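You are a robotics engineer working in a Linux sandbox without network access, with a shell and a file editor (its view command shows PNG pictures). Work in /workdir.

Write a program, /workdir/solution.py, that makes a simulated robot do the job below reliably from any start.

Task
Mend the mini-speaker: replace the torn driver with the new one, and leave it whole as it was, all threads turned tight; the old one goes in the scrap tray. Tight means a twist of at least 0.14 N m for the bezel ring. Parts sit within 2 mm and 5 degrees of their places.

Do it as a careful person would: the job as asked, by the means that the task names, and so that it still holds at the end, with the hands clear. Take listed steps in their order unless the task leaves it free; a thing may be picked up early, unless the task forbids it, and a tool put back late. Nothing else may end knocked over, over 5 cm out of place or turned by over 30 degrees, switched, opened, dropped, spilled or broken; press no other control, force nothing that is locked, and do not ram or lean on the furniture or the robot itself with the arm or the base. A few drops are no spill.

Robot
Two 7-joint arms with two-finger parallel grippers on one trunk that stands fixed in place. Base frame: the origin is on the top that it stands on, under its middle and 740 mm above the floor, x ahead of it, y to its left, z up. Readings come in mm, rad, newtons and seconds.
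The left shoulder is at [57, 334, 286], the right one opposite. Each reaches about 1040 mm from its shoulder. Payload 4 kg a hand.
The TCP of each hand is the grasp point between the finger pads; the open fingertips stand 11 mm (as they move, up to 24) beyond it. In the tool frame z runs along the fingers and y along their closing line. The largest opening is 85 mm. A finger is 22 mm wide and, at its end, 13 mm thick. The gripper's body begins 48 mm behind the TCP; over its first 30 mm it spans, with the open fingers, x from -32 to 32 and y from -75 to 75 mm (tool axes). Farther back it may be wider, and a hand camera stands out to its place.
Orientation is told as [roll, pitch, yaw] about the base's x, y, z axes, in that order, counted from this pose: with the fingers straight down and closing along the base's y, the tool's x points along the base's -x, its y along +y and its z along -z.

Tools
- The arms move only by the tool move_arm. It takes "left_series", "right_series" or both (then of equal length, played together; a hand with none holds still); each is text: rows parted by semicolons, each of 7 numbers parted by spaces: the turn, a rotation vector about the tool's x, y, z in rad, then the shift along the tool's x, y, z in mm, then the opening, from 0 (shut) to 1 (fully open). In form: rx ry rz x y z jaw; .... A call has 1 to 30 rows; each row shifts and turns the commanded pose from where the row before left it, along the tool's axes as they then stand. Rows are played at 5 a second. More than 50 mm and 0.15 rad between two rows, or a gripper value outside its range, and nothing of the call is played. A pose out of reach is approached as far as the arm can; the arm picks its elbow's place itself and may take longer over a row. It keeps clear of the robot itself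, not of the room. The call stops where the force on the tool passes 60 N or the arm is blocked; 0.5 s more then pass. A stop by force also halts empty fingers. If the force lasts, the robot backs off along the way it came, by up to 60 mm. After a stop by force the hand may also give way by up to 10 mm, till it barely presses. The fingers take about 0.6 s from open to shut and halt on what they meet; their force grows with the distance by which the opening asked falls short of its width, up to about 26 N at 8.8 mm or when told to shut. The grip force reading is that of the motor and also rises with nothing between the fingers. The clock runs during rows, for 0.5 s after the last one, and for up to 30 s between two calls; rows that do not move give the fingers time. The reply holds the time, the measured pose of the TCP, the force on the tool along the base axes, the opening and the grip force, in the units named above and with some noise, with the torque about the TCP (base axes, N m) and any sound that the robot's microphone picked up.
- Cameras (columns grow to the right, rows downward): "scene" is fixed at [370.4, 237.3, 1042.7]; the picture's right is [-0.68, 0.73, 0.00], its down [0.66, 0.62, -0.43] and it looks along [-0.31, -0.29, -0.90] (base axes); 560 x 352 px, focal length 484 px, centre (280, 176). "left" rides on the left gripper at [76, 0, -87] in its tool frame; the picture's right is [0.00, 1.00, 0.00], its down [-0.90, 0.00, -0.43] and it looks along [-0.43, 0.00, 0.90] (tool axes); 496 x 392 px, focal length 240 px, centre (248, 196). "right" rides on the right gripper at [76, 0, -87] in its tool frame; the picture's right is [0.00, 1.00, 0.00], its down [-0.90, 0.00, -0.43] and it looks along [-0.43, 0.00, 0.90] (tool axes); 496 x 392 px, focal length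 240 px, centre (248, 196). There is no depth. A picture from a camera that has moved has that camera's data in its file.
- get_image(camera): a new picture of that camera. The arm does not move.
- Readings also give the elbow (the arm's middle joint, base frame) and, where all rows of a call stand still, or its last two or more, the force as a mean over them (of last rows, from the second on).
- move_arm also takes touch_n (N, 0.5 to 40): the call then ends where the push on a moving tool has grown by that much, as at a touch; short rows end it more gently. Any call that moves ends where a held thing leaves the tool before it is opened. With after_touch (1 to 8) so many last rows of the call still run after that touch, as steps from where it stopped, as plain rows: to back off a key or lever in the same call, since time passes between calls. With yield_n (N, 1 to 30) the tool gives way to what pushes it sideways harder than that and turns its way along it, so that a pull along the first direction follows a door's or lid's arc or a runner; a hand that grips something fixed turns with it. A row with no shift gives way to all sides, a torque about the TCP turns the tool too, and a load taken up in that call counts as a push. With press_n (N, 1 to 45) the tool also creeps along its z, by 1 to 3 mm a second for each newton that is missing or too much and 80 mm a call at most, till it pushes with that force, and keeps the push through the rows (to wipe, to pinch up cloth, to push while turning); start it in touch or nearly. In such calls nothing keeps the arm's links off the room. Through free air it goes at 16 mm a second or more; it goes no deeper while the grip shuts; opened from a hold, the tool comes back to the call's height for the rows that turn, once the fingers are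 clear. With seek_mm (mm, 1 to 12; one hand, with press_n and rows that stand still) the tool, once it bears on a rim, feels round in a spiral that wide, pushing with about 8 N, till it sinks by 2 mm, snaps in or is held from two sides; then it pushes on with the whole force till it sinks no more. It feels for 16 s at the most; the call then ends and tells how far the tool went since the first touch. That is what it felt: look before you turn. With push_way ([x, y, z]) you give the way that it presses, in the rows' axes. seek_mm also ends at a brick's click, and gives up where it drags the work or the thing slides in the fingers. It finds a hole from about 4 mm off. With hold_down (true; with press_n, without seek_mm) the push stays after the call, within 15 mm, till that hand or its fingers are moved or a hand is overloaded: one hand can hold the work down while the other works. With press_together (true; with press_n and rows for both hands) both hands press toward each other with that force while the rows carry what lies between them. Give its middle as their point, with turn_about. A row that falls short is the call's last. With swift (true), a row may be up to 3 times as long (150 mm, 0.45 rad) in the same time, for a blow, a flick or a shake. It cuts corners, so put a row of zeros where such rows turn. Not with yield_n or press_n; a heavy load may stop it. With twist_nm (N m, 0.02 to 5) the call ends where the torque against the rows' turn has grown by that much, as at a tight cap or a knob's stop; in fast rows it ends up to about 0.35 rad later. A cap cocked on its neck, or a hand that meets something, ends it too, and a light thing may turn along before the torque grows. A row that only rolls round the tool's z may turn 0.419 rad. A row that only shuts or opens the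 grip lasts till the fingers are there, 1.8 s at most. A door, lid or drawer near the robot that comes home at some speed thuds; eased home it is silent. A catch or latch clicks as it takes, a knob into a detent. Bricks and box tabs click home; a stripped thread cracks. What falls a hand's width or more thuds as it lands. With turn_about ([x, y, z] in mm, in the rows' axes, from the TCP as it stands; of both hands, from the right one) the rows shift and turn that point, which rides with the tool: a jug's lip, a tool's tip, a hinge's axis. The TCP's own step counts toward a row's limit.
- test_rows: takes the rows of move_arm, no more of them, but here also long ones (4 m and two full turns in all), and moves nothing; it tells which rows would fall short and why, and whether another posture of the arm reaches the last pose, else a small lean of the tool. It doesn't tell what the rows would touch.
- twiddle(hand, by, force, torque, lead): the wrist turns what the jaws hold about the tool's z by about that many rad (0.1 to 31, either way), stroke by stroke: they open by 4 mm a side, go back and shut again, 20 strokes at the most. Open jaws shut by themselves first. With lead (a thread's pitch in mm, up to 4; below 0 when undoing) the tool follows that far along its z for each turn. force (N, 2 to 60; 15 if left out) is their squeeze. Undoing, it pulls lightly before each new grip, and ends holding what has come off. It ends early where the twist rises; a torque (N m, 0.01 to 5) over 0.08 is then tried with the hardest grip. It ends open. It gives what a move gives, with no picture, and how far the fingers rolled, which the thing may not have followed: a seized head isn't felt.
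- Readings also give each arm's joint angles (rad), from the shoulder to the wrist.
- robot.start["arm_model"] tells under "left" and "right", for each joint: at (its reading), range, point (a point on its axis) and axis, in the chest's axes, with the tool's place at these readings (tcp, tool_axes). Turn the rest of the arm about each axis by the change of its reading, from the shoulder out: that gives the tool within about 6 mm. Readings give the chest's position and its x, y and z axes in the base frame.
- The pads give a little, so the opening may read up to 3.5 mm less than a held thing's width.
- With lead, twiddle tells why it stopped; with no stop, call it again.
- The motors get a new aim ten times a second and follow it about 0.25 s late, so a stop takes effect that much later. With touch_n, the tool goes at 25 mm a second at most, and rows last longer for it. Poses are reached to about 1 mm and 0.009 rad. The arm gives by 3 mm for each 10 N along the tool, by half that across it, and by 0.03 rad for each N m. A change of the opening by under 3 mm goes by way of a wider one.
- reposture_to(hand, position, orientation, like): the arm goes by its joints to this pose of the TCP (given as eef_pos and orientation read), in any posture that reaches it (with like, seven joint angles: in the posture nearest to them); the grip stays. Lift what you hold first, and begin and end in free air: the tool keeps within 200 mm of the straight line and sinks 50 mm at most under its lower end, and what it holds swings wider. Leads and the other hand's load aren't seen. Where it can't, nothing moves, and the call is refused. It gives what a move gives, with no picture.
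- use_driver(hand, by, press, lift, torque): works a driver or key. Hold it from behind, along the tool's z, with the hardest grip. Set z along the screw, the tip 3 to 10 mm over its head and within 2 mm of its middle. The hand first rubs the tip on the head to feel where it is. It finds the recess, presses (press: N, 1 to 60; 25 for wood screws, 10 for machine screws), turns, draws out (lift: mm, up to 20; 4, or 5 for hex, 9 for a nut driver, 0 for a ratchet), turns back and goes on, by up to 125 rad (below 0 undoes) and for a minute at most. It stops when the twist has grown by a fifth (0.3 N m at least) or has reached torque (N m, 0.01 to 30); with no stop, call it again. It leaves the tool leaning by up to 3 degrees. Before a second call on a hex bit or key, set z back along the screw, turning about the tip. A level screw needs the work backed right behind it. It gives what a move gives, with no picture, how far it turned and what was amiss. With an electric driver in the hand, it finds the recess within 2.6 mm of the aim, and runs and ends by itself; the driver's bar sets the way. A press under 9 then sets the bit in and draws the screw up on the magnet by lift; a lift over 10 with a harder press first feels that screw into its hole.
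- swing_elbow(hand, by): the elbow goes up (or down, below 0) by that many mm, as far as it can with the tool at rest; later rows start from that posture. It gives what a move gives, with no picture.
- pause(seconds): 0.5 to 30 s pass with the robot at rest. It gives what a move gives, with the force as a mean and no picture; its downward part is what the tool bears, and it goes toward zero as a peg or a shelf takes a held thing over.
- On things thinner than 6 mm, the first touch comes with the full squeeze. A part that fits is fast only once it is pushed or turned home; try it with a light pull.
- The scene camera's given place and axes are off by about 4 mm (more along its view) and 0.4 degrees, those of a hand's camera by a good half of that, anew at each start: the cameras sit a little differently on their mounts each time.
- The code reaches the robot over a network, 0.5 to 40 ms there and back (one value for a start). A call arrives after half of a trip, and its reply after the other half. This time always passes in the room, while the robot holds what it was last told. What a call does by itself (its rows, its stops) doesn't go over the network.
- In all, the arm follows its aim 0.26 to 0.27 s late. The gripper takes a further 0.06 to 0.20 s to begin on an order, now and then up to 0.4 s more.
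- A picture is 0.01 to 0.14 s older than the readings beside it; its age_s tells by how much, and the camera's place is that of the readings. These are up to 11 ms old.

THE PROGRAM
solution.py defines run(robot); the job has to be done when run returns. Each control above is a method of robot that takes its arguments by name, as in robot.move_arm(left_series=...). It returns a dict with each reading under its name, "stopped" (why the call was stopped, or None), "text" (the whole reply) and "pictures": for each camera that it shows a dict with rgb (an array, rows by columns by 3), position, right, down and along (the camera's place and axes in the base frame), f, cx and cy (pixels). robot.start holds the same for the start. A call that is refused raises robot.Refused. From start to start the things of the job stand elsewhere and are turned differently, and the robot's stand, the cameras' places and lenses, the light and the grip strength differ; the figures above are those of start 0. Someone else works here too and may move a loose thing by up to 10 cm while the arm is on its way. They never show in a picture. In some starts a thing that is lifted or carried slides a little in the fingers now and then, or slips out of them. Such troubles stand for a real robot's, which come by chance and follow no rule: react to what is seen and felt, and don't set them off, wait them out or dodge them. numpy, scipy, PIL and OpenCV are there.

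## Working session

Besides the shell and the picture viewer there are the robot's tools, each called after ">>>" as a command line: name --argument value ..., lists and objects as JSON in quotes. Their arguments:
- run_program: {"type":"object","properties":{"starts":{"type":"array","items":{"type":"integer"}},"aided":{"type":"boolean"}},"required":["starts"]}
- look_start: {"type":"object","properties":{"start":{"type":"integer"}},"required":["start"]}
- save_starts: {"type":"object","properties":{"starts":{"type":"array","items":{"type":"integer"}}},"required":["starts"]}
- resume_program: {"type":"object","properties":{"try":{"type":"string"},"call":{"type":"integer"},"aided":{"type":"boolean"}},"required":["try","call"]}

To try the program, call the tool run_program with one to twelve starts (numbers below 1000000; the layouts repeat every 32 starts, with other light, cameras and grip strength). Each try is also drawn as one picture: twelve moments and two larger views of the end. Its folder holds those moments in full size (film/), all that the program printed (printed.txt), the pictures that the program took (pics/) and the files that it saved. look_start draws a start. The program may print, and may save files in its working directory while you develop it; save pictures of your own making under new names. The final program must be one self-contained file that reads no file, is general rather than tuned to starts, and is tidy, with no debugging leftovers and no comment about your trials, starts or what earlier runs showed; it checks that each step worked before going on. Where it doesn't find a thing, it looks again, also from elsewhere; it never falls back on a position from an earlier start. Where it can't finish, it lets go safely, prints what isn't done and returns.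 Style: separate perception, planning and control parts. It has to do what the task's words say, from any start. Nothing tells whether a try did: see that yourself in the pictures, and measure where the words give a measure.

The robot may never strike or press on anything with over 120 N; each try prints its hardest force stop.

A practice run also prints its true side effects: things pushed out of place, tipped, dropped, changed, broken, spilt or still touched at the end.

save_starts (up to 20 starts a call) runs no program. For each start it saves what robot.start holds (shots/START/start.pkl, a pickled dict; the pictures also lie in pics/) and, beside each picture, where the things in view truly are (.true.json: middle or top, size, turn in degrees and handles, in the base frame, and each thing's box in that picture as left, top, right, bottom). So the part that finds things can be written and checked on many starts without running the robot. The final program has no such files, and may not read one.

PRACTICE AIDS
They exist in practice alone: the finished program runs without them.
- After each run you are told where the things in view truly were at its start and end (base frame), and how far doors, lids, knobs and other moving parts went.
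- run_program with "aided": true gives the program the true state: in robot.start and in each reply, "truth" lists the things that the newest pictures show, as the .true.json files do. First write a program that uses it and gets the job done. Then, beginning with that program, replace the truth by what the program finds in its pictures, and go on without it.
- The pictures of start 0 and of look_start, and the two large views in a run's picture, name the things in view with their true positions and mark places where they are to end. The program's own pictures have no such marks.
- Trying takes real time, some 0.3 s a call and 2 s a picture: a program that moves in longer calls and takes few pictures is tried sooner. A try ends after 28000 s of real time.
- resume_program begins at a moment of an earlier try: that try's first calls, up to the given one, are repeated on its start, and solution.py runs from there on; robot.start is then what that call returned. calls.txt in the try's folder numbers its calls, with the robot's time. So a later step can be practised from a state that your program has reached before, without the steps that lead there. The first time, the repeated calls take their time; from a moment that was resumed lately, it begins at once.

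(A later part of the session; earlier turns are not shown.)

```bash
cd /workdir; cat src/c_plan.py src/d_arm.py
```

```text
# =============================================================================
# Planning
# =============================================================================

MARGIN = 10.0         # room that is wanted between hand and surroundings
LEAST_MARGIN = 2.0    # room without which a pose is not used
CLEAR_HEIGHT = 86.0   # above any loose thing, wherever it may have been moved
YAW_STEP = math.pi / 18
LEANS = (0.0, 0.17, -0.17, 0.34, -0.34, 0.51, -0.51)   # of the hand, in the grip on a loose part
TURNING_OPENING = 43.0   # the fingertips stand on the ring's top face, even as a press spreads them


def grip_opening(part):
    return 2 * part.radius + 16


def release_opening(part):
    return 2 * part.radius + 9


def hand_points(opening, load=None):
    """Points on the outside of the hand and of its load, in the tool frame."""
    clouds = []
    for box in hand_boxes(opening):
        spacing = 13.0 if box[2][0] > -80 else 26.0
        ticks = [np.linspace(lo, hi, int(math.ceil((hi - lo) / spacing)) + 1) for lo, hi in box]
        grid = np.array(list(itertools.product(*ticks)))
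        on_face = np.isclose(grid[:, :, None], np.array(box, float)).any(axis=2)
        clouds.append(grid[on_face.sum(axis=1) >= 2])
    if load:
        clouds.append(load.rims(np.linspace(0, load.part.height, 4)))
    return np.vstack(clouds)


# The arm keeps clear of the robot itself as if the fingers were always wide open.
OPEN_FINGERS = np.array([[x, side * y, z] for side in (-1, 1) for x in (-12, 12)
                         for y, z in ((56, 10), (66, -27), (75, -42), (75, -78))], float)


def between(start, end, shift, turn):
    """Poses from start (left out) to end in equal steps of at most this shift and turn."""
    change = end - start
    count = max(1, math.ceil(max(np.linalg.norm(change[:3]) / shift,
                                 np.linalg.norm(change[3:]) / turn)))
    return start + np.arange(1, count + 1)[:, None] / count * change


class Reach:
    """Which poses one arm reaches with ease."""

    LEAST_WINDING, EASY_WINDING, MOST_WINDING = 0.45, 5.0, 5.75

    def __init__(self, start, hand):
        self.side = 1 if hand == "left" else -1
        self.shoulder = np.add(start["arm_model"][hand]["point"][1], start["chest position"])

    def wrist(self, poses):
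        return poses[..., :3] - WRIST_LENGTH * tool_axes(poses)[..., 2] - self.shoulder

    def bearing(self, poses):
        wrist = self.wrist(poses)
        return np.arctan2(wrist[..., 1], wrist[..., 0])

    def spare(self, poses):
        """How far the wrist is from being too near to the shoulder, or too far from it."""
        span = np.linalg.norm(self.wrist(poses), axis=-1)
        return np.minimum(span - 258.0, 690.0 - span)

    def winding(self, poses):
        """How far the last joint is wound up from the end of its range, roughly."""
        return self.side * (poses[..., 5] - self.bearing(poses))

    def yaws(self, xy, winding=EASY_WINDING):
        """The yaws at this place that leave the last joint inside its range."""
        bearing = self.bearing(pose_at(xy, 0, 0))
        low, high = sorted(bearing + self.side * np.array([self.LEAST_WINDING, winding]))
        return np.arange(math.ceil(low / YAW_STEP), math.floor(high / YAW_STEP) + 1) * YAW_STEP

    def posture(self, pose):
        """Roughly the joint angles of the usual posture, with the elbow up, at an upright pose."""
        return [-self.side * self.bearing(pose), 0.4, 0.0, 1.8, 0.0, 1.0,
                math.pi - self.winding(pose)]

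    def unwrap(self, pose, last_joint):
        """The same pose, with the yaw counted as the last joint is wound."""
        rough = self.bearing(pose) + self.side * (math.pi - last_joint)
        return np.append(pose[:5], rough + wrapped(pose[5] - rough))


class Planner:
    """Chooses poses and ways for one hand among the things on the table."""

    def __init__(self, reach, world):
        self.reach = reach
        self.world = world

    def room(self, poses, points, ignore=()):
        """For each pose, how far the points stay from all that is not to be touched."""
        poses = np.atleast_2d(poses)
        cloud, fingers = (np.einsum("nij,kj->nki", tool_axes(poses), some) + poses[:, None, :3]
                          for some in (points, OPEN_FINGERS))
        gaps = [solid.gap(cloud).min(axis=1) for solid in self.world.obstacles(ignore)]
        gaps += [solid.gap(fingers).min(axis=1) for solid in ROBOT_BODY
                 if not isinstance(solid, Block)]
        return np.min(gaps + [self.reach.spare(poses) + MARGIN], axis=0)

    def column_room(self, poses, rise, points, ignore=()):
        """The same, for hands that go straight up from these poses by rise."""
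        lifts = np.linspace(0, rise, int(rise // 25) + 2)
        return np.min([self.room(raised(poses, lift), points, ignore) for lift in lifts], axis=0)

    def route(self, start, goal, points, ignore=()):
        """The shortest of a family of ways (up, across, down) that keeps its distance."""
        ends = np.array([start, goal])
        end_room = self.room(ends, points, ignore)

        def worst_room(poses):
            """The room that an end of the way lacks is forgiven close to that end."""
            away = np.linalg.norm(poses[:, None, :2] - ends[:, :2], axis=2)
            forgiven = np.maximum(MARGIN + 1 - end_room - away / 3, 0).max(axis=1)
            return (self.room(poses, points, ignore) + forgiven).min()

        hanging = -min((points @ tool_axes(pose)[2]).min() for pose in ends)
        lowest = hanging + CLEAR_HEIGHT if distance(start, goal) > 25 else 0.0
        best_room, best_way, best_poses = -math.inf, None, None
        for way in sorted(self.ways(start, goal, lowest), key=self.way_cost):
            poses = np.vstack([between(a, b, 12.0, 0.15) for a, b in zip(way, way[1:])])
            if worst_room(poses[::4]) > best_room + 1 and worst_room(poses) > best_room + 1:
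                best_room, best_way, best_poses = worst_room(poses), way, poses
            if best_room >= MARGIN - 1:
                break
        if self.room(best_poses, points, ignore).min() < min(LEAST_MARGIN, end_room.min() - 2):
            raise Setback("there is no free way for the hand")
        return [b for a, b in zip(best_way, best_way[1:]) if not np.allclose(a, b, atol=1e-3)]

    @staticmethod
    def ways(start, goal, lowest):
        corners = [(start + goal)[:2] / 2 + [ahead, 0] for ahead in (0, 45, 90, 140)]
        corners += [np.array([x, y], float) for x in (140, 190) for y in (-120, 0, 120)]
        for z in [lowest] + [z for z in (135, 170, 220, 330) if z > lowest + 10]:
            up, over = at_height(start, max(start[2], z)), at_height(goal, max(goal[2], z))
            yield [start, up, over, goal]
            yield [start, up, np.append(up[:3], over[3:]), over, goal]
            yield [start, up, np.append(over[:3], up[3:]), over, goal]
            for xy in corners:
                leaving, arriving = np.r_[xy, up[2:]], np.r_[xy, over[2:]]
                yield [start, up, (leaving + arriving) / 2, over, goal]
                yield [start, up, leaving, arriving, over, goal]

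    @staticmethod
    def way_cost(way):
        steps = np.abs(np.diff(way, axis=0))
        return np.hypot(steps[:, 0], steps[:, 1]).sum() + 2 * steps[:, 2].sum() + 10 * len(way)

    def poses_over(self, place, z, opening):
        """The upright poses at this height over a place for which there is room."""
        poses = np.array([pose_at(place, z, yaw) for yaw in self.reach.yaws(place)])
        return poses[self.room(poses, hand_points(opening)) > 6]

    def best_pose(self, poses, room, cost, what):
        """The cheapest of the poses, where lack of room counts as cost."""
        if room.max() < LEAST_MARGIN:
            raise Setback(f"the hand has no room to {what}")
        cost = cost + 0.6 * np.maximum(MARGIN - room, 0) + 0.03 * np.maximum(30 - room, 0)
        return poses[np.where(room < LEAST_MARGIN, math.inf, cost).argmin()]

    def view_cost(self, poses, target, rise):
        """A cost for poses from above which the camera would see the target badly."""
        eyes = raised(poses, rise)[:, :3] + tool_axes(poses) @ [76.0, 0.0, -87.0]
        rim = Cylinder(target, 25.0, target[2]).top_rim()[::2]
        shares = np.linspace(0.1, 1.0, 12)[:, None, None, None]
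        rays = rim + shares * (eyes[:, None] - rim)
        hidden = np.min([solid.gap(rays).min(axis=0) for solid in ROBOT_BODY], axis=0) < 2
        return 6.0 * hidden.mean(axis=1)

    def grip_pose(self, part, holder, foot, yaw):
        """How to grip a part whose foot is here, best upright and at about this yaw.

        Its holder is the speaker, or the part itself if it stands loose.
        Fingers that lean take the part nearer to their lower corners."""
        reach, tips, leans = self.reach, foot[2] + part.tips, LEANS
        if holder is SPEAKER:
            tips, leans = max(tips, NECK_HEIGHT + 0.8), (0.0,)
        poses = np.array([pose_at(foot, tips, y, pitch=lean)
                          for y in reach.yaws(foot, reach.MOST_WINDING) for lean in leans])
        lean, axes = poses[:, 4:5], tool_axes(poses)
        poses[:, :3] += 12 * lean * axes[..., 0] - tip_length(2 * part.radius) * axes[..., 2]
        poses[:, 2:3] += (FINGER_WIDTH / 2 - 12 * np.abs(lean)) * np.abs(np.sin(lean))
        room = self.column_room(poses, 60.0, hand_points(grip_opening(part)), [holder])
        cost = 0.3 * np.abs(poses[:, 5] - yaw) + 20 * np.abs(poses[:, 4]) \
            + 12 * np.maximum(reach.winding(poses) - reach.EASY_WINDING, 0) \
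            + self.view_cost(poses, foot + [0, 0, part.height], 60.0)
        return self.best_pose(poses, room, cost, f"grip the {part.name}")

    def setting_poses(self, load, foot, lean=0.0):
        """For each yaw, the pose that has the load's foot here and the load upright.

        With a lean, the load's top leans away from the arm's shoulder by that much."""
        pitch = math.atan2(load.axis[0], -load.axis[2])
        outward = self.reach.bearing(pose_at(foot, 0, 0))
        poses = np.array([pose_at(foot, foot[2], yaw, -lean * math.sin(outward - yaw),
                                  pitch + lean * math.cos(outward - yaw))
                          for yaw in self.reach.yaws(foot)])
        poses[:, :3] -= tool_axes(poses) @ load.foot
        return poses

    def setting_room(self, poses, load, ignore=()):
        return self.column_room(poses, 75.0, hand_points(release_opening(load.part), load), ignore)

    def seating_pose(self, load, foot, yaw):
        """How to set the load on the speaker, best at about this yaw."""
        poses = self.setting_poses(load, foot)
        cost = 0.3 * np.abs(poses[:, 5] - yaw) \
            + self.view_cost(poses, np.append(foot[:2], SHOULDER_HEIGHT), 55.0)
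        room = self.column_room(poses, 50.0, hand_points(release_opening(load.part)), [SPEAKER])
        return self.best_pose(poses, room, cost, f"put the {load.part.name} on")

    def aside_pose(self, load, near, yaw, also_for=None):
        """How to lay the load on a bare spot of the table near a place."""
        spots = grid_around(*WORK_AREA, 10.0).reshape(-1, 2)
        feet = np.column_stack([spots, np.zeros(len(spots))])
        space = np.min([self.world.table.bare_radius(feet)]
                       + [solid.gap(feet) for solid in self.world.solids()], axis=0)
        space -= load.part.radius
        upright = np.column_stack([spots, np.zeros((len(spots), 4))])
        spare = np.min([reach.spare(raised(upright, 25.0))
                        for reach in (self.reach, also_for or self.reach)], axis=0)
        from_robot = np.min([solid.gap(feet) for solid in ROBOT_BODY], axis=0)
        cost = 0.5 * np.linalg.norm(spots - near[:2], axis=1) + 2.5 * np.maximum(50 - space, 0) \
            + np.maximum(50 - spare, 0) + 3 * np.maximum(130 - from_robot, 0)
        usable = np.flatnonzero((space > 15) & (spare > 0))
        for index in usable[np.argsort(cost[usable])][:40]:
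            poses = self.setting_poses(load, feet[index])
            room = self.setting_room(poses, load)
            if (room > MARGIN).sum() >= 3:
                return self.best_pose(poses, room, 0.3 * np.abs(poses[:, 5] - yaw), "let go")
        raise Trouble(f"there is no bare spot for the {load.part.name}")

    def scrap_pose(self, load, yaw):
        """How to lay the load in the tray: in its middle and upright, as far as the arm allows."""
        tray = self.world.tray
        spots = grid_around(tray.centre, 24.0, 12.0).reshape(-1, 2)
        spots = spots[tray.inset(spots) > TRAY_WALL + load.part.radius + 6]
        poses, cost = [], []
        for spot, lean in itertools.product(spots, (0.0, 0.08, 0.16, 0.24, 0.32, 0.42)):
            foot = np.append(spot, TRAY_FLOOR + load.part.radius * lean)
            some = self.setting_poses(load, foot, lean)[::2]
            some = some[self.reach.spare(some) > 0]
            poses.extend(some)
            cost.extend(0.08 * distance(spot, tray.centre) + 12 * lean
                        + 0.3 * np.abs(some[:, 5] - yaw))
        if not poses:
            raise Trouble("the tray is out of reach")
        cheapest = np.argsort(cost)[:250]
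        poses, cost = np.array(poses)[cheapest], np.array(cost)[cheapest]
        return self.best_pose(poses, self.setting_room(poses, load), cost, "reach into the tray")

    def turning_range(self, xy):
        """The widest range of yaws through which the fingertips can turn the ring here."""
        yaws = self.reach.yaws(xy)
        poses = np.array([pose_at(xy, SPEAKER.height + tip_length(TURNING_OPENING), yaw)
                          for yaw in yaws])
        free = self.column_room(poses, 20.0, hand_points(TURNING_OPENING), [SPEAKER]) > 6.0
        runs, count = ndimage.label(free)
        if not count:
            return yaws[0], yaws[0]
        widest = yaws[runs == 1 + np.bincount(runs)[1:].argmax()]
        return widest[0], widest[-1]

    def roomier_place(self, foot, wanted):
        """A place close by where the ring turns through a wider range, if one is wanted."""
        best, best_score = None, np.ptp(self.turning_range(foot))
        if best_score >= wanted:
            return None
        for reach, angle in itertools.product((20.0, 30.0, 40.0), np.arange(12) * math.pi / 6):
            place = foot + reach * np.array([math.cos(angle), math.sin(angle), 0.0])
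            space = min(solid.gap(place) for solid in self.world.obstacles([SPEAKER]))
            if space > SPEAKER.radius + 8:
                score = min(np.ptp(self.turning_range(place)), 3.2) - 0.02 * reach
                if score > best_score:
                    best, best_score = place, score
        return best


# =============================================================================
# Control
# =============================================================================

STIFFNESS = np.array([7.0, 7.0, 2.5])   # N for each mm that the tool is sent into what it touches
MOST_SLIDE = 9.5   # a part that slides farther than this falls from the fingers


class Readings:
    """Makes the robot's calls and keeps their newest readings."""

    def __init__(self, robot):
        self.robot = robot
        self.values = dict(robot.start)

    def call(self, name, **arguments):
        reply = getattr(self.robot, name)(**arguments)
        self.values.update(reply)
        return reply["stopped"]


class Arm:
    """Moves one arm and its fingers."""

    def __init__(self, readings, hand):
        self.readings = readings
        self.hand = hand
        self.reach = Reach(readings.robot.start, hand)
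        self.jaw = FULL_OPENING   # the opening that is asked for

    def read(self, name):
        return self.readings.values[f"{self.hand}_{name}"]

    @property
    def pose(self):
        pose = np.array([*self.read("eef_pos"), *self.read("orientation")], float)
        return self.reach.unwrap(pose, self.read("joint angles")[6])

    @property
    def opening(self):
        return self.read("width")

    @property
    def push(self):
        """The force with which the tool bears on what is under it."""
        return self.read("wrist_force")[2]

    @property
    def twist(self):
        return abs(self.read("moment")[2])

    @property
    def is_tangled(self):
        """Whether the shoulder has flipped over, or a joint is wound up near to its limit."""
        joints = np.array(self.read("joint angles"))
        return joints[1] < -0.15 or np.abs(joints[[0, 2, 4]]).max() > 2.7

    @property
    def elbow_sticks_out(self):
        """Whether the elbow is swung outward although the arm is stretched enough to raise it."""
        stretch = np.linalg.norm(self.reach.wrist(self.pose)[:2])
        return self.read("joint angles")[2] < -0.5 and stretch > 350

    def solids(self):
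        pose, elbow = self.pose, np.array(self.read("elbow"), float)
        along = tool_axes(pose)[:, 2]
        return [Rod(self.reach.shoulder, elbow, 65.0),
                Rod(pose[:3] - 80 * along, pose[:3] - WRIST_LENGTH * along, 95.0)]

    def play(self, steps, **options):
        """Plays steps (turn and shift in the tool's axes); tells why they were stopped, if so."""
        jaw = min(self.jaw / FULL_OPENING, 1.0)
        rows = [" ".join(f"{value:.4f}" for value in (*step, jaw)) for step in steps]
        for first in range(0, len(rows), 30):
            series = {f"{self.hand}_series": "; ".join(rows[first:first + 30])}
            stopped = self.readings.call("move_arm", **series, **options)
            if stopped:
                # Whether a part has really left the fingers is told by their opening.
                return None if "left the tool" in stopped else stopped
        return None

    def rest(self, rows=1):
        self.play(np.zeros((rows, 6)))

    def set_jaw(self, opening):
        self.jaw = opening
        self.rest()

    def weight(self):
        """What the tool bears, as the mean of several readings."""
        forces = []
        for _ in range(8):
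            self.rest()
            forces.append(self.push)
        return -float(np.mean(forces))

    def move(self, goal, shift=40.0, **options):
        """Goes straight to the goal; tells why it was stopped, if so."""
        start = self.pose
        poses = np.vstack([start, between(start, goal, shift, 0.14)])
        axes = tool_axes(poses)
        turns = Rotation.from_matrix(axes[:-1].transpose(0, 2, 1) @ axes[1:]).as_rotvec()
        shifts = np.einsum("nji,nj->ni", axes[:-1], np.diff(poses[:, :3], axis=0))
        return self.play(np.hstack([turns, shifts]), **options)

    def travel(self, goal, shift=40.0):
        """Goes to the goal through free air and makes sure that it got there."""
        for _ in range(3):
            if self.move(goal, shift):
                raise Setback(f"the {self.hand} arm was stopped on its way")
            error = self.pose - goal
            if np.linalg.norm(error[:3]) < 7 and np.abs(error[3:]).max() < 0.04:
                return
        raise Setback(f"the {self.hand} arm cannot reach where it should")

    def reposture(self, goal):
        """Goes by the joints to an upright pose in free air, into the usual posture."""
        with suppress(self.readings.robot.Refused):
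            self.readings.call("reposture_to", hand=self.hand, position=goal[:3].tolist(),
                               orientation=[0.0, 0.0, float(wrapped(goal[5]))],
                               like=[float(angle) for angle in self.reach.posture(goal)])

    def raise_elbow(self, by):
        self.readings.call("swing_elbow", hand=self.hand, by=by)

    def nudge(self, goal, **options):
        """A short move to the goal's height. Errors as small as the arm's own scatter are
        corrected only in part, since correcting them fully would add to that scatter."""
        pose = self.pose
        error = goal - pose
        across = np.clip(np.linalg.norm(error[:2]) / 2.0, 0.3, 1.0)
        turning = np.clip(np.linalg.norm(error[3:]) / 0.025, 0.3, 1.0)
        return self.move(pose + error * [across, across, 1.0, *[turning] * 3], 3.5, **options)

    def home_in(self, goal, tolerance=0.6):
        """Corrects the pose until it is right; tells whether it touched something."""
        for _ in range(8):
            if np.linalg.norm((self.pose - goal) * [1, 1, 0.4, 25, 25, 5]) < tolerance:
                break
            if self.nudge(goal, touch_n=4):
                return True
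        return False

    def feel_down(self, line, lowest, step=3.0):
        """Sinks along the vertical through a pose until it touches; tells whether it did."""
        for _ in range(math.ceil((self.pose[2] - lowest) / step) + 4):
            if self.pose[2] < lowest + 0.7:
                return False
            goal = at_height(line, max(self.pose[2] - step, lowest))
            if self.nudge(goal, touch_n=3) or self.push > 3:
                return True
        raise Setback(f"the {self.hand} arm cannot sink")

    def ease_up(self, line, rise):
        """Rises along the vertical through a pose, in steps that keep close to it."""
        for z in np.linspace(0, rise, math.ceil(rise / 6) + 1)[1:] + self.pose[2]:
            if self.nudge(at_height(line, z)):
                raise Setback(f"the {self.hand} hand was stopped as it rose")

    def press(self, force):
        """Bears straight down with about this force, by pushing against the arm's own give."""
        for _ in range(5):
            excess = np.array(self.read("wrist_force")) - [0.0, 0.0, force]
            if np.abs(excess).max() < 2.0:
                break
            shift = (excess / STIFFNESS) @ tool_axes(self.pose)
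            rows = math.ceil(np.linalg.norm(shift) / 2)
            self.play([[0, 0, 0, *shift / rows]] * rows)

    def seek(self):
        """Feels round for the seat of a load that stands on its rim."""
        self.play(np.zeros((2, 6)), seek_mm=3, press_n=8)
        self.press(1.0)

    def lift_off(self):
        """Takes the fingertips off what they press on."""
        clear = self.pose[2] + 12.0
        for _ in range(4):
            rise = max(self.push, 0.0) / STIFFNESS[2] + clear - self.pose[2]
            if rise < 3.0:
                break
            rows = math.ceil(rise / 4)
            self.play([[0, 0, 0, 0, 0, -rise / rows]] * rows)

    def turn(self, angle, step, twist=None):
        """Turns about the vertical as a ring on its thread does.

        Returns how far it got, and whether it ended at the twist."""
        before, rows = self.pose[5], math.ceil(abs(angle) / step)
        row = [0, 0, -angle / rows, 0, 0, -angle / rows * THREAD_PITCH / (2 * math.pi)]
        stopped = self.play([row] * rows, **({"twist_nm": twist} if twist else {}))
        return self.pose[5] - before, "torque" in (stopped or "")

    def picture(self):
        return self.readings.robot.get_image(camera=self.hand)["pictures"][self.hand]
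```

```bash
cd /workdir; cat src/e_job.py
```

```text
class Worker:
    """Looks, picks and places with one hand, while the other waits out of the way."""

    HOVER = 50.0             # how far over a part the hand stops to look at it
    LOOKOUT_HEIGHT = 250.0   # the hand goes higher only to overlook the table or to wait

    def __init__(self, robot):
        readings = Readings(robot)
        self.arms = {hand: Arm(readings, hand) for hand in ("left", "right")}
        self.eyes = {hand: Eye(robot.start, hand) for hand in self.arms}
        self.world = World()
        self.load = self.view = None
        self.take(max(self.arms.values(), key=lambda arm: arm.reach.side * arm.pose[1]))

    # ----- choosing the hand

    def take(self, arm):
        self.arm, self.eye = arm, self.eyes[arm.hand]
        self.other = next(other for other in self.arms.values() if other is not arm)
        self.planner = Planner(arm.reach, self.world)
        self.world.idle_arm = self.other.solids()

    def parking_pose(self):
        side = self.arm.reach.side
        return pose_at((420.0, 300.0 * side), 420.0, side * math.pi / 2)

    def change_hands(self):
        self.go(self.parking_pose())
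        self.take(self.other)

    def ease(self, arm, things):
        """How much reach the arm has to spare for all these things.

        Over the speaker the hand must be upright; elsewhere it may lean to reach farther in."""
        spares = []
        for thing in things:
            place = self.world.tray.centre if thing is TRAY else self.world.places[thing]
            spare = arm.reach.spare(pose_at(place, 40.0, 0.0))
            spares.append(spare + {SPEAKER: 0.0, TRAY: 125.0}.get(thing, 60.0))
        return min(spares)

    def choose_hand(self, *things, enough=0.0):
        """Changes hands if only the other reaches these things; tells whether one does."""
        self.find(*things)
        own, other = self.ease(self.arm, things), self.ease(self.other, things)
        if own < enough and other > max(own, 0.0):
            self.change_hands()
        return max(own, other) > 0

    # ----- moving and looking

    def go(self, goal, ignore=()):
        """Goes to a pose by a free way, and keeps the arm in a good posture."""
        arm = self.arm
        if arm.is_tangled:
            with suppress(Setback):
                self.follow_route(self.parking_pose(), ignore)
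            note("NOTE tangled", arm.pose, arm.read("joint angles"))
            if arm.pose[2] > self.parking_pose()[2] - 40:
                arm.reposture(self.parking_pose())
            note("NOTE untangled", arm.pose, arm.read("joint angles"))
        if goal[2] > self.LOOKOUT_HEIGHT and arm.elbow_sticks_out:
            arm.raise_elbow(200)
        self.follow_route(goal, ignore)
        if arm.read("elbow")[2] < 430:
            arm.raise_elbow(120)

    def follow_route(self, goal, ignore):
        arm = self.arm
        points = hand_points(arm.opening, self.load)
        for pose in self.planner.route(arm.pose, goal, points, ignore):
            arm.travel(pose, 30.0 if self.load else 40.0)
            self.check_grip()

    def check_grip(self):
        if self.load and self.arm.opening < self.load.width - 12:
            part, self.load = self.load.part, None
            self.world.put(part, None)
            raise Setback(f"the {part.name} slipped from the fingers")

    def look(self):
        """Takes a picture, corrects the world by it and returns the things that it shows."""
        self.arm.rest()
        self.check_grip()
        self.view = self.eye.view(self.arm.picture(), self.arm.opening, self.load)
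        return self.world.update(self.view, self.eye.calibrated)

    def lookouts(self):
        """Poses that overlook the table, the nearer side first, and last one over the speaker."""
        side = math.copysign(1.0, self.arm.pose[1])
        for x, y, z, pitch in ((250, 110, 315, 0.5), (250, -110, 315, 0.5), (330, 0, 320, 0.3),
                               (170, 0, 260, 0.4)):
            yield pose_at((x, side * y), z, 0.3 * self.arm.reach.side, pitch=pitch)
        if self.world.places.get(SPEAKER) is not None:
            poses = self.planner.poses_over(self.world.places[SPEAKER], 150.0, self.arm.opening)
            yield from poses[len(poses) // 2:][:1]

    def missing(self, things):
        places = {**self.world.places, TRAY: self.world.tray}
        return [thing for thing in things if thing in places and places[thing] is None]

    def find(self, *things):
        """Looks for things from one lookout after the other, until their places are known."""
        for lookout in self.lookouts():
            if not self.missing(things):
                return
            with suppress(Setback):
                self.go(lookout)
            self.look()
        for thing in self.missing(things):
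            raise Setback(f"the {getattr(thing, 'name', thing)} was not found")

    def survey(self):
        self.change_hands()
        for lookout in itertools.islice(self.lookouts(), 2):
            self.go(lookout)
            self.look()

    def calibrate(self, part):
        """Looks at a part from several sides and heights to learn how the camera is mounted."""
        if self.eye.calibrated:
            return
        sightings = []
        for rise, share in ((115, 0.0), (115, 1.0), (45, 1.0), (45, 0.5), (45, 0.0)):
            self.find(part)
            poses = self.planner.poses_over(self.world.places[part],
                                            self.world.height_of(part) + rise, self.arm.opening)
            if len(poses):
                self.go(poses[round(share * (len(poses) - 1))])
                if part in self.look():
                    sightings.append((self.view, self.world.places[part]))
        if len(sightings) < 3 or not self.eye.calibrate(sightings, self.world.shape_of(part), 0.0,
                                                        self.world.solids([part])):
            raise Setback("the hand's camera could not be calibrated")
        self.look()

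    def hover_over(self, thing, plan):
        """Goes to the pose that plan gives for the thing's place and a wished yaw, until the thing
        is seen to be there. Where it is not seen, the next look is from another side."""
        arm, yaw = self.arm, self.arm.pose[5]
        for _ in range(4):
            self.find(thing)
            place = self.world.places[thing]
            self.go(plan(place, yaw))
            yaw = arm.pose[5]
            if thing not in self.look():
                self.world.places[thing] = None
                yaw += arm.reach.side * (1.5 if arm.reach.winding(arm.pose) < 3.5 else -3.0)
            elif distance(self.world.places[thing], place) < 6:
                return self.world.places[thing]
        raise Setback(f"the {thing.name} could not be seen from close by")

    # ----- picking

    def pick(self, part):
        """Grips a part, on the speaker or where it stands, and lifts it clear."""
        arm, world = self.arm, self.world
        seated = part in world.stack
        holder = SPEAKER if seated else part
        self.calibrate(holder)

        def foot_at(place):
            if holder is SPEAKER:
                return np.append(place[:2], part.seat) + world.misfits.get(part, 0.0)
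            return place

        def grip_at(place, yaw):
            return self.planner.grip_pose(part, holder, foot_at(place), yaw)

        arm.set_jaw(grip_opening(part))
        place = self.hover_over(holder, lambda *plan: raised(grip_at(*plan), self.HOVER))
        grip = grip_at(place, arm.pose[5])
        self.go(raised(grip, self.HOVER))
        if arm.move(raised(grip, 3.0), touch_n=5) or arm.home_in(grip):
            raise Setback(f"the fingers met something beside the {part.name}")
        arm.set_jaw(0.0)
        # The torn driver may be taken however it lies.
        if abs(arm.opening - 2 * part.radius) > (25.0 if holder is TORN_DRIVER else 1.9):
            arm.set_jaw(grip_opening(part))
            raise Setback(f"the fingers did not close on the {part.name}")
        axes = tool_axes(arm.pose)
        foot = (foot_at(place) - arm.pose[:3]) @ axes
        self.load = Load(part, foot * [1, 0, 1], axes[2] * [1, 0, 1], arm.opening)
        clear = max(part.lead_in * seated + 4.0, 6.0)
        if not (seated and part is RING):
            arm.ease_up(grip, clear)
        elif self.lifts_speaker(grip, 6.0) or self.lifts_speaker(grip, clear - 6.0):
            self.let_go()
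            world.ring_fast = True
            raise Setback("the ring is still on its thread")
        world.take_up(part)
        note("picked", part.name, arm.opening)
        self.check_grip()

    def lifts_speaker(self, line, rise):
        """Lifts the load from a pose. If the speaker comes along, sets it down and tells so."""
        arm = self.arm
        arm.ease_up(line, rise)
        weight = arm.weight()
        note("weight", weight)
        if weight < 0.6 * SPEAKER_WEIGHT:
            return False
        arm.feel_down(line, line[2] - 3.0)
        return True

    # ----- placing

    def let_go(self):
        """Opens the fingers around the load; returns where its foot then is."""
        arm, load = self.arm, self.load
        arm.set_jaw(release_opening(load.part))
        self.load = None
        return arm.pose[:3] + tool_axes(arm.pose) @ load.foot

    def draw_off(self, part, pose):
        """Draws the open fingers up from a part, and looks at it."""
        self.arm.ease_up(pose, part.height - part.tips + 2)
        self.arm.travel(raised(pose, self.HOVER))
        return self.look()

    def set_down(self, pose):
        """Lowers the load until it stands, about at this pose, and lets go of it."""
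        arm, part = self.arm, self.load.part
        self.go(raised(pose, 75.0))
        if arm.move(raised(pose, 20.0), touch_n=5):
            raise Setback(f"the {part.name} met something on its way down")
        touched = arm.feel_down(pose, pose[2] - 7.0, step=5.0)
        self.check_grip()
        note("set down", part.name, arm.pose[2] - pose[2], touched)
        self.world.put(part, self.let_go())
        if part not in self.draw_off(part, at_height(pose, arm.pose[2])):
            self.world.put(part, None)

    def lay_aside(self, also_for=None):
        self.set_down(self.planner.aside_pose(self.load, self.arm.pose, self.arm.pose[5], also_for))

    def lay_in_tray(self):
        world = self.world
        for _ in range(4):
            self.find(TRAY)
            before = world.tray
            pose = self.planner.scrap_pose(self.load, self.arm.pose[5])
            self.go(raised(pose, 75.0))
            if TRAY not in self.look():
                world.tray = None
            elif distance(world.tray.centre, before.centre) < 8:
                self.set_down(pose)
                return
        raise Setback("the tray could not be seen from close by")

    def seat(self):
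        """Lowers the load into its seat on the speaker. Until it sits, it counts as a misfit."""
        arm, world, part = self.arm, self.world, self.load.part
        world.misfits[part] = np.zeros(3)

        def pose_over(place, yaw):
            return self.planner.seating_pose(self.load, np.append(place[:2], part.seat), yaw)

        rise = 75.0 if part is RING else 55.0
        place = self.hover_over(SPEAKER, lambda *plan: raised(pose_over(*plan), rise))
        pose = pose_over(place, arm.pose[5])
        self.go(raised(pose, part.lead_in + 16), [SPEAKER])
        touched = (arm.feel_down(pose, pose[2] + part.lead_in + 2)
                   or arm.home_in(raised(pose, part.lead_in + 2))
                   or arm.feel_down(pose, pose[2] - 7.0))
        note("seat", part.name, arm.pose[:3] - pose[:3], arm.push, arm.opening)
        self.check_grip()
        is_in = touched and self.is_in(pose)
        if touched and not is_in:
            arm.seek()
            pose[:2] = arm.pose[:2]
            note("NOTE sought", part.name, arm.pose[:3] - pose[:3], arm.readings.values["text"][-90:])
            self.check_grip()
            is_in = self.is_in(pose)
        if not is_in:
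            world.note_refusal(part)
            arm.ease_up(pose, max(pose[2] + part.lead_in + MOST_SLIDE - arm.pose[2], 6.0))
            raise Setback(f"the {part.name} does not go into its seat")
        self.let_go()
        world.stack.append(part)
        self.draw_off(part, at_height(pose, arm.pose[2]))
        self.find(SPEAKER)
        world.check_seat(self.view, part)
        if part not in world.stack or part in world.misfits:
            raise Setback(f"the {part.name} does not sit right")

    def is_in(self, pose):
        """Whether the load, which touches something, is in the seat that it has at this pose.

        It touches early if it is on a rim, but also if it has slid down in the fingers."""
        part, early = self.load.part, self.arm.pose[2] - pose[2]
        if early < 1.7:
            return True
        if part is RING:
            return self.lifts_speaker(pose, 6.0)
        return early < min(MOST_SLIDE + 2.0, part.lead_in - 3.0)

    def make_room(self, turn):
        """Moves the speaker a little, if the hand has no room there to give its ring this turn."""
        arm, world = self.arm, self.world
        self.find(SPEAKER)
        place = self.planner.roomier_place(world.places[SPEAKER] * [1, 1, 0], turn)
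        if place is not None:
            note("hand", arm.hand, "mount", self.eye.error, "shift to", place)
            self.pick(SPEAKER)
            poses = self.planner.setting_poses(self.load, place)
            pose = poses[np.abs(poses[:, 5] - arm.pose[5]).argmin()]
            arm.travel(raised(pose, 5.0), 10.0)
            arm.feel_down(pose, pose[2] - 3.0)
            self.check_grip()
            world.places[SPEAKER] = self.let_go() * [1, 1, 0]
            self.draw_off(SPEAKER, pose)

    def recover(self):
        """After a setback: frees the hand from where it is, and takes a fresh look."""
        arm = self.arm
        with suppress(Setback):
            self.check_grip()
        arm.travel(at_height(arm.pose, max(arm.pose[2] + 10.0, 150.0)), 15.0)
        if not self.load:
            arm.set_jaw(FULL_OPENING)
        self.look()

    def withdraw(self):
        """Sets down what is still held, and takes the hand clear."""
        arm = self.arm
        if self.load:
            with suppress(Trouble):
                self.lay_aside()
        if self.load:
            arm.feel_down(arm.pose, 15.0, step=7.0)
            self.let_go()
        self.go(at_height(arm.pose, max(arm.pose[2], 200.0)))


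class RingTurner:
    """Turns the ring in strokes, with the fingertips pressing on its top face."""

    LIGHT_PRESS = 14.0
    FIRM_PRESS = 38.0
    FREE_TWIST = 0.10    # a ring that runs free takes less than this
    PROOF_TWIST = 0.17   # the twist that is asked for, and a margin
    MOST_TWIST = 0.30
    FREE_RUN = THREAD_LENGTH - 1.2   # up to here the ring runs free
    OVERRUN = 2.2        # turned beyond the thread's end, to be sure that the ring is off
    PLAY = 0.06          # the hand gives by less than this turn under the proof twist
    MOST_STROKES = 30

    def __init__(self, worker):
        self.worker = worker
        self.tight_height = None
        self.depth = THREAD_LENGTH   # how far the ring is turned down its thread
        self.resisted = False        # whether the last turn ended at its twist

    @property
    def arm(self):
        return self.worker.arm

    def touch(self, sense):
        """Sets the fingertips on the ring for a stroke (sense 1 unscrews, -1 screws down).

        Returns the turn that there is room for."""
        worker, tips = self.worker, tip_length(TURNING_OPENING)
        worker.choose_hand(SPEAKER)
        worker.calibrate(SPEAKER)
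        if self.depth > 3.0:
            worker.make_room(1.0)
        arm = self.arm

        def stroke(place):
            low, high = worker.planner.turning_range(place)
            if high - low < 0.3:
                raise Setback("the hand has no room to turn the ring")
            # A stroke that screws down leaves room to turn back a little.
            first, last = (low, high) if sense > 0 else (max(high - 0.35, (low + high) / 2), low)
            return pose_at(place, SPEAKER.height + place[2] + tips, first), abs(last - first)

        if arm.jaw != TURNING_OPENING:
            arm.set_jaw(TURNING_OPENING)
        place = worker.hover_over(SPEAKER,
                                  lambda place, _: raised(stroke(place)[0], 18.0 - place[2]))
        line, room = stroke(place)
        worker.go(raised(line, 15.0), [SPEAKER])
        if not (arm.feel_down(line, line[2] + 4.0, 6.0) or arm.home_in(raised(line, 3.5))
                or arm.feel_down(line, line[2] - 6.0)):
            raise Setback("the fingertips do not find the ring")
        self.gauge()
        note("ring", place, room)
        return room

    def gauge(self):
        """Presses lightly, and corrects the count of the turns by the ring's height."""
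        self.arm.press(self.LIGHT_PRESS)
        height = self.arm.pose[2]
        self.tight_height = self.tight_height or height
        depth = THREAD_LENGTH - (height - self.tight_height) / THREAD_PITCH * 2 * math.pi
        note("gauge", self.depth, depth, _ST.get('th', 0.0))
        self.depth = float(np.clip(self.depth, depth - 2.8, depth + 2.8))

    def turn(self, angle, press, step, twist=None):
        """Presses and turns; returns how far."""
        if abs(angle) < 0.05:
            return 0.0
        self.arm.press(press)
        turned, self.resisted = self.arm.turn(angle, step, twist)
        self.depth -= turned
        note("turned", turned, self.resisted, self.arm.read("moment")[2], self.depth, _ST.get("th", 0.0), self.arm.read("wrist_force"), self.arm.opening)
        return abs(turned)

    def let_off(self):
        """Takes the fingertips off the ring; if they slid down beside it, they open first."""
        self.arm.press(4.0)
        if self.arm.opening > 2 * RING.radius - 6:
            self.arm.set_jaw(grip_opening(RING))
        self.arm.lift_off()

    def unscrew(self):
        if self.depth < 1.0:
            # A ring that has only just taken comes off only after it was turned down a little.
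            self.turn(-min(self.touch(-1), 1.5), self.LIGHT_PRESS, 0.2)
            self.let_off()
        for _ in range(self.MOST_STROKES):
            room = self.touch(1)
            if self.depth > self.FREE_RUN:
                room -= self.turn(min(room, 1.3), self.FIRM_PRESS, 0.1)
                if self.arm.twist > self.FREE_TWIST:
                    self.depth = THREAD_LENGTH
            if self.depth <= self.FREE_RUN:
                self.turn(min(room, self.depth + self.OVERRUN), self.LIGHT_PRESS, 0.2)
            self.let_off()
            if self.depth < 0.2 - self.OVERRUN:
                self.depth = 0.0
                return
        raise Trouble("the ring does not come loose")

    def screw_tight(self):
        for _ in range(self.MOST_STROKES):
            room, self.resisted = self.touch(-1), False
            free_run = np.clip(self.FREE_RUN - self.depth, 0, room)
            room -= self.turn(-free_run, self.LIGHT_PRESS, 0.2, self.FREE_TWIST)
            snug = self.resisted or self.depth > self.FREE_RUN - 0.1
            tight = snug and room > 0.6 and self.pull_home(room)
            self.let_off()
            if tight:
                return
        raise Trouble("the ring does not get tight")

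    def pull_home(self, room):
        """Turns the ring slowly up to its stop; tells whether it is then tight."""
        self.turn(-min(room - 0.3, 2.6), self.FIRM_PRESS, 0.04, self.PROOF_TWIST)
        if not (self.resisted or self.arm.twist > self.PROOF_TWIST):
            return False
        self.turn(-0.3, self.FIRM_PRESS, 0.04, self.MOST_TWIST)
        if not self.holds():
            return False
        self.gauge()
        if self.depth < self.FREE_RUN - 1.0:
            raise Trouble("the ring jams before it is down")
        return True

    def holds(self):
        """Whether the ring stands the asked twist both ways: first back, and last home."""
        back = self.turn(0.35, self.FIRM_PRESS, 0.02, self.PROOF_TWIST)
        if not self.resisted:
            return False
        if back > self.PLAY:
            # The thread binds only after some slack, so the ring is set well past that slack.
            self.turn(0.08, self.FIRM_PRESS, 0.02)
            self.arm.rest(15)
        home = self.turn(-0.2, self.FIRM_PRESS, 0.02, self.PROOF_TWIST)
        note("NOTE holds", back, home, self.resisted, _ST.get('th', 0.0))
        return self.resisted and home < self.PLAY


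class Repair:
    """The steps of the job, in their order."""

    MOST_SETBACKS = 10
    MOST_STEPS = 50

    def __init__(self, robot):
        self.worker = Worker(robot)
        self.world = self.worker.world
        self.turner = RingTurner(self.worker)
        self.prepared = self.tight = False

    def open_steps(self):
        """What is still to do, judged from how things now stand."""
        world, load = self.world, self.worker.load
        closed = TORN_DRIVER in world.stack

        def is_in_the_way(part):
            at_hand = part in world.stack or (load and load.part is part)
            return at_hand and (closed or part in world.misfits)

        steps = [
            (not self.prepared, "find the parts", self.prepare),
            (is_in_the_way(RING) and world.ring_fast, "unscrew the bezel ring", self.unscrew),
            *[(is_in_the_way(part), f"lay the {part.name} aside", partial(self.bring, part, None))
              for part in (RING, CAP, NEW_DRIVER)],
            (NEW_DRIVER not in world.stack and not world.in_tray(TORN_DRIVER),
             "scrap the torn driver", partial(self.bring, TORN_DRIVER, TRAY)),
            *[(closed or part not in world.stack, f"fit the {part.name}",
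               partial(self.bring, part, SPEAKER)) for part in (NEW_DRIVER, CAP, RING)],
            (not self.tight, "screw the bezel ring tight", self.screw_tight)]
        return [(name, step) for is_open, name, step in steps if is_open]

    def work(self):
        setbacks = 0
        for _ in range(self.MOST_STEPS):
            if not self.open_steps():
                return
            name, step = self.open_steps()[0]
            try:
                step()
                note("done", name)
            except Setback:
                setbacks += 1
                if setbacks > self.MOST_SETBACKS:
                    raise
                with suppress(Setback):
                    self.worker.recover()
        raise Trouble("the work makes no headway")

    def prepare(self):
        worker = self.worker
        if worker.load:
            worker.lay_aside()
        if not self.world.tray:
            worker.survey()
        worker.choose_hand(SPEAKER, NEW_DRIVER, TRAY, enough=25.0)
        worker.calibrate(SPEAKER)
        worker.make_room(2.2)
        self.prepared = True

    def bring(self, part, target):
        """Carries a part to the speaker or the tray, or with no target lays it aside."""
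        worker = self.worker
        if not worker.load:
            worker.find(part)
            source = SPEAKER if part in self.world.stack else part
            if not worker.choose_hand(source, target or source):
                worker.choose_hand(source)
                worker.pick(part)
                worker.lay_aside(also_for=worker.other.reach)
                return
            worker.pick(part)
        {None: worker.lay_aside, TRAY: worker.lay_in_tray, SPEAKER: worker.seat}[target]()

    def unscrew(self):
        self.turner.unscrew()
        self.world.ring_fast = False

    def screw_tight(self):
        self.turner.screw_tight()
        self.tight = True


def run(robot):
    repair = Repair(robot)
    try:
        repair.work()
    except (Trouble, robot.Refused) as trouble:
        undone = "; ".join(name for name, _ in repair.open_steps())
        print(f"Stopped: {trouble}. Not done: {undone}.")
    with suppress(Trouble, robot.Refused):
        repair.worker.withdraw()
```

```bash
cd /workdir; cat dev/hooks.py; cat dev/sub.py; cat dev/sm.py; ls runs | tail -20
```

```text
# ---- development hooks
import pickle as _pk, traceback as _tb
np.set_printoptions(precision=2,suppress=True,linewidth=200)
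_LOG=[]; _T={}; _F=open('notes.txt','w'); _ST={}
def note(*a):
    t=_ST['rd'].values['time'] if 'rd' in _ST else 0
    print('%6.1f'%t,*[('%.2f'%x if isinstance(x,float) else x) for x in a],file=_F,flush=True)
_ri=Readings.__init__
def _init(self,robot): _ri(self,robot); _ST['rd']=self
Readings.__init__=_init
_rc=Readings.call
_C=open('trace.txt','w')
def _call(self,name,**k):
    r=_rc(self,name,**k); h='left' if 'left_series' in k or k.get('hand')=='left' else 'right'; v=self.values
    print(v['time'],h[0],v[h+'_eef_pos'],v[h+'_orientation'],'F',v[h+'_wrist_force'],'M',v[h+'_moment'][2],'w',v[h+'_width'],'el',round(v[h+'_elbow'][2]),'q',np.round(v[h+'_joint angles'],1),{a:b for a,b in k.items() if 'series' not in a},(r or '')[:80],
          ' / '.join(l for l in v['text'].split('\n') if not l.startswith(('left','right','chest','time','stopped'))),file=_C,flush=True)
    return r
Readings.call=_call
def _picture(self):
    r=self.readings.robot.get_image(camera=self.hand); _ST['pic']=dict(r['pictures'][self.hand]); _ST['truth']=r.get('truth',[])
    return r['pictures'][self.hand]
Arm.picture=_picture
_tv=Arm.travel
def _travel(self,goal,*a):
    try: _tv(self,goal,*a)
    except Setback as e:
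        if 'cannot reach' in str(e):
            p=self.pose; A=tool_axes(p); row=np.r_[Rotation.from_matrix(A.T@tool_axes(goal)).as_rotvec(),(goal-p)[:3]@A,min(self.jaw/85,1)]
            note('SHORT',p,goal,self.read('joint angles'),self.readings.robot.test_rows(**{self.hand+'_series':' '.join('%.4f'%v for v in row)})['text'])
        raise
Arm.travel=_travel
_look=Worker.look
_NAMES={'speaker':'mini-speaker body'}
def _wlook(self):
    before={p.name:v for p,v in self.world.places.items()}; stack=[p.name for p in self.world.stack]
    seen=_look(self); T={t['name']:t for t in _ST['truth']}; o=[]
    for p,v in self.world.places.items():
        t=T.get(_NAMES.get(p.name,p.name))
        if p in seen: o.append('%s %s'%(p.name[:4],np.round(v,1))+(' err %s'%np.round(v[:2]-t['centre'][:2],1) if t else ''))
        elif v is None: o.append(p.name[:4]+' LOST')
    if TRAY in seen: o.append('tray %s'%np.round(self.world.tray.centre))
    for n,t in T.items():
        if 'centre' in t and any(k in n for k in('body','bezel','cap','new d','torn d','tray')):
            c=np.array(t['centre']); old=_T.get(n); _T[n]=c
            if old is not None and np.linalg.norm(c-old)>12 and ('body' in n or 'tray' in n or ('new d' in n and c[2]<20 and old[2]<20)): o.append('MOVED %s %s->%s'%(n,old,c))
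            if any(p.name==n and v is None for p,v in self.world.places.items()): o.append('TRUE %s %s'%(n,c))
        if 'centre' in t and any(k in n for k in('body','bezel','cap','new d','torn d')) and t.get('tilt',0)>4: o.append('TILT %s %s %s'%(n,t['centre'],t['tilt']))
    if self.load: o.append('LOAD %s %.1f'%(self.load.part.name[:4],self.arm.opening))
    note('look',len(_LOG),*o)
    ld=self.load
    _LOG.append(dict(pic=_ST['pic'],truth=_ST['truth'],hand=self.arm.hand,pose=self.arm.pose,opening=self.arm.opening,error=self.eye.error.copy(),calibrated=self.eye.calibrated,
        load=ld and (ld.part.name,ld.foot,ld.axis,ld.width),before=before,stack=stack,after={p.name:v for p,v in self.world.places.items()},time=self.arm.readings.values['time'],in_tool=tuple(self.eye.in_tool)))
    return seen
Worker.look=_wlook

def _T_(v): return {t['name']:t for t in v.get('truth',[])}
_ST['th']=0.0; _ST['prev']=None
_rc2=Readings.call
def _call2(self,name,**k):
    h='left' if 'left_series' in k or k.get('hand')=='left' else 'right'
    q0=self.values[h+'_joint angles'][6]; f0=self.values[h+'_wrist_force'][2]
    r=_rc2(self,name,**k); T=_T_(self.values)
    if 'bezel ring' in T and 'mini-speaker body' in T:
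        rel=math.radians(T['bezel ring']['yaw']-T['mini-speaker body']['yaw'])
        if _ST['prev'] is not None:
            guess=0.0
            if f0>6 and name=='move_arm': guess=-sum(float(r_.split()[2]) for r_ in k[h+'_series'].split(';'))
            if r and guess: guess=math.copysign(abs(self.values[h+'_joint angles'][6]-q0),guess)
            _ST['th']+=guess+wrapped(rel-_ST['prev']-guess)
        _ST['prev']=rel
    return r
Readings.call=_call2
RingTurner.MOST_STROKES=12
_run=run
def run(robot):
    _ti=Trouble.__init__
    def ti(self,*a): _ti(self,*a); note('TROUBLE',*a,[f.name for f in _tb.extract_stack()[-6:-1]])
    Trouble.__init__=ti
    try: _run(robot)
    finally: note('NOTE end th',_ST['th']); _pk.dump(_LOG,open('log.pkl','wb'))
def sub(f,a,b):
    f='/workdir/src/'+{'a':'a_head','b':'b_see','c':'c_plan','d':'d_arm','e':'e_job'}[f]+'.py' if len(f)==1 else f
    s=open(f).read(); assert s.count(a)==1,(f,a,s.count(a)); open(f,'w').write(s.replace(a,b))
import sys,re,glob,pickle,numpy as np
v='-v' in sys.argv
for f in sorted([f for a in sys.argv[1:] if a!='-v' for f in glob.glob(f'runs/{a}*')],key=lambda f:(f[:8],int(f.split('start')[-1]))):
    try: lines=open(f+'/notes.txt').read().split('\n')
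    except OSError: continue
    o=[]; tight=[]
    for l in lines:
        l=l.strip(); t=l.split(' ')[0]
        if 'TROUBLE' in l or 'SHORT' in l or 'NOTE' in l: o.append(l[:260])
        for m in re.finditer(r'(MOVED [^\]]*\]->\[[^\]]*\]|TILT [^\]]*\] \d+|TRUE [^\]]*\])',l):
            if not(m[1].startswith('TILT') and 'LOAD' in l) and (not o or m[1] not in ' '.join(o)): o.append(t+' '+m[1])
        if v and re.search(r' (seat|seated|load) ',l): o.append(l[:200])
        m=re.search(r'turned (\S+) (True|False) (\S+) \S+ (\S+)',l)
        if m: tight.append('%s%s/%s/%s'%(m[1],'!' if m[2]=='True' else '',m[3],m[4]))
    print(f[5:],'|',' '.join(tight[-5:]))
    for l in o: print('    ',re.sub(r'\s+',' ',l))
044_start70
044_start71
044_start73
044_start74
044_start78
045_start78
046_start78
047_start78
048_start102
048_start105
048_start110
048_start46
048_start69
048_start70
048_start78
048_start86
048_start87
048_start91
048_start93
048_start95
```

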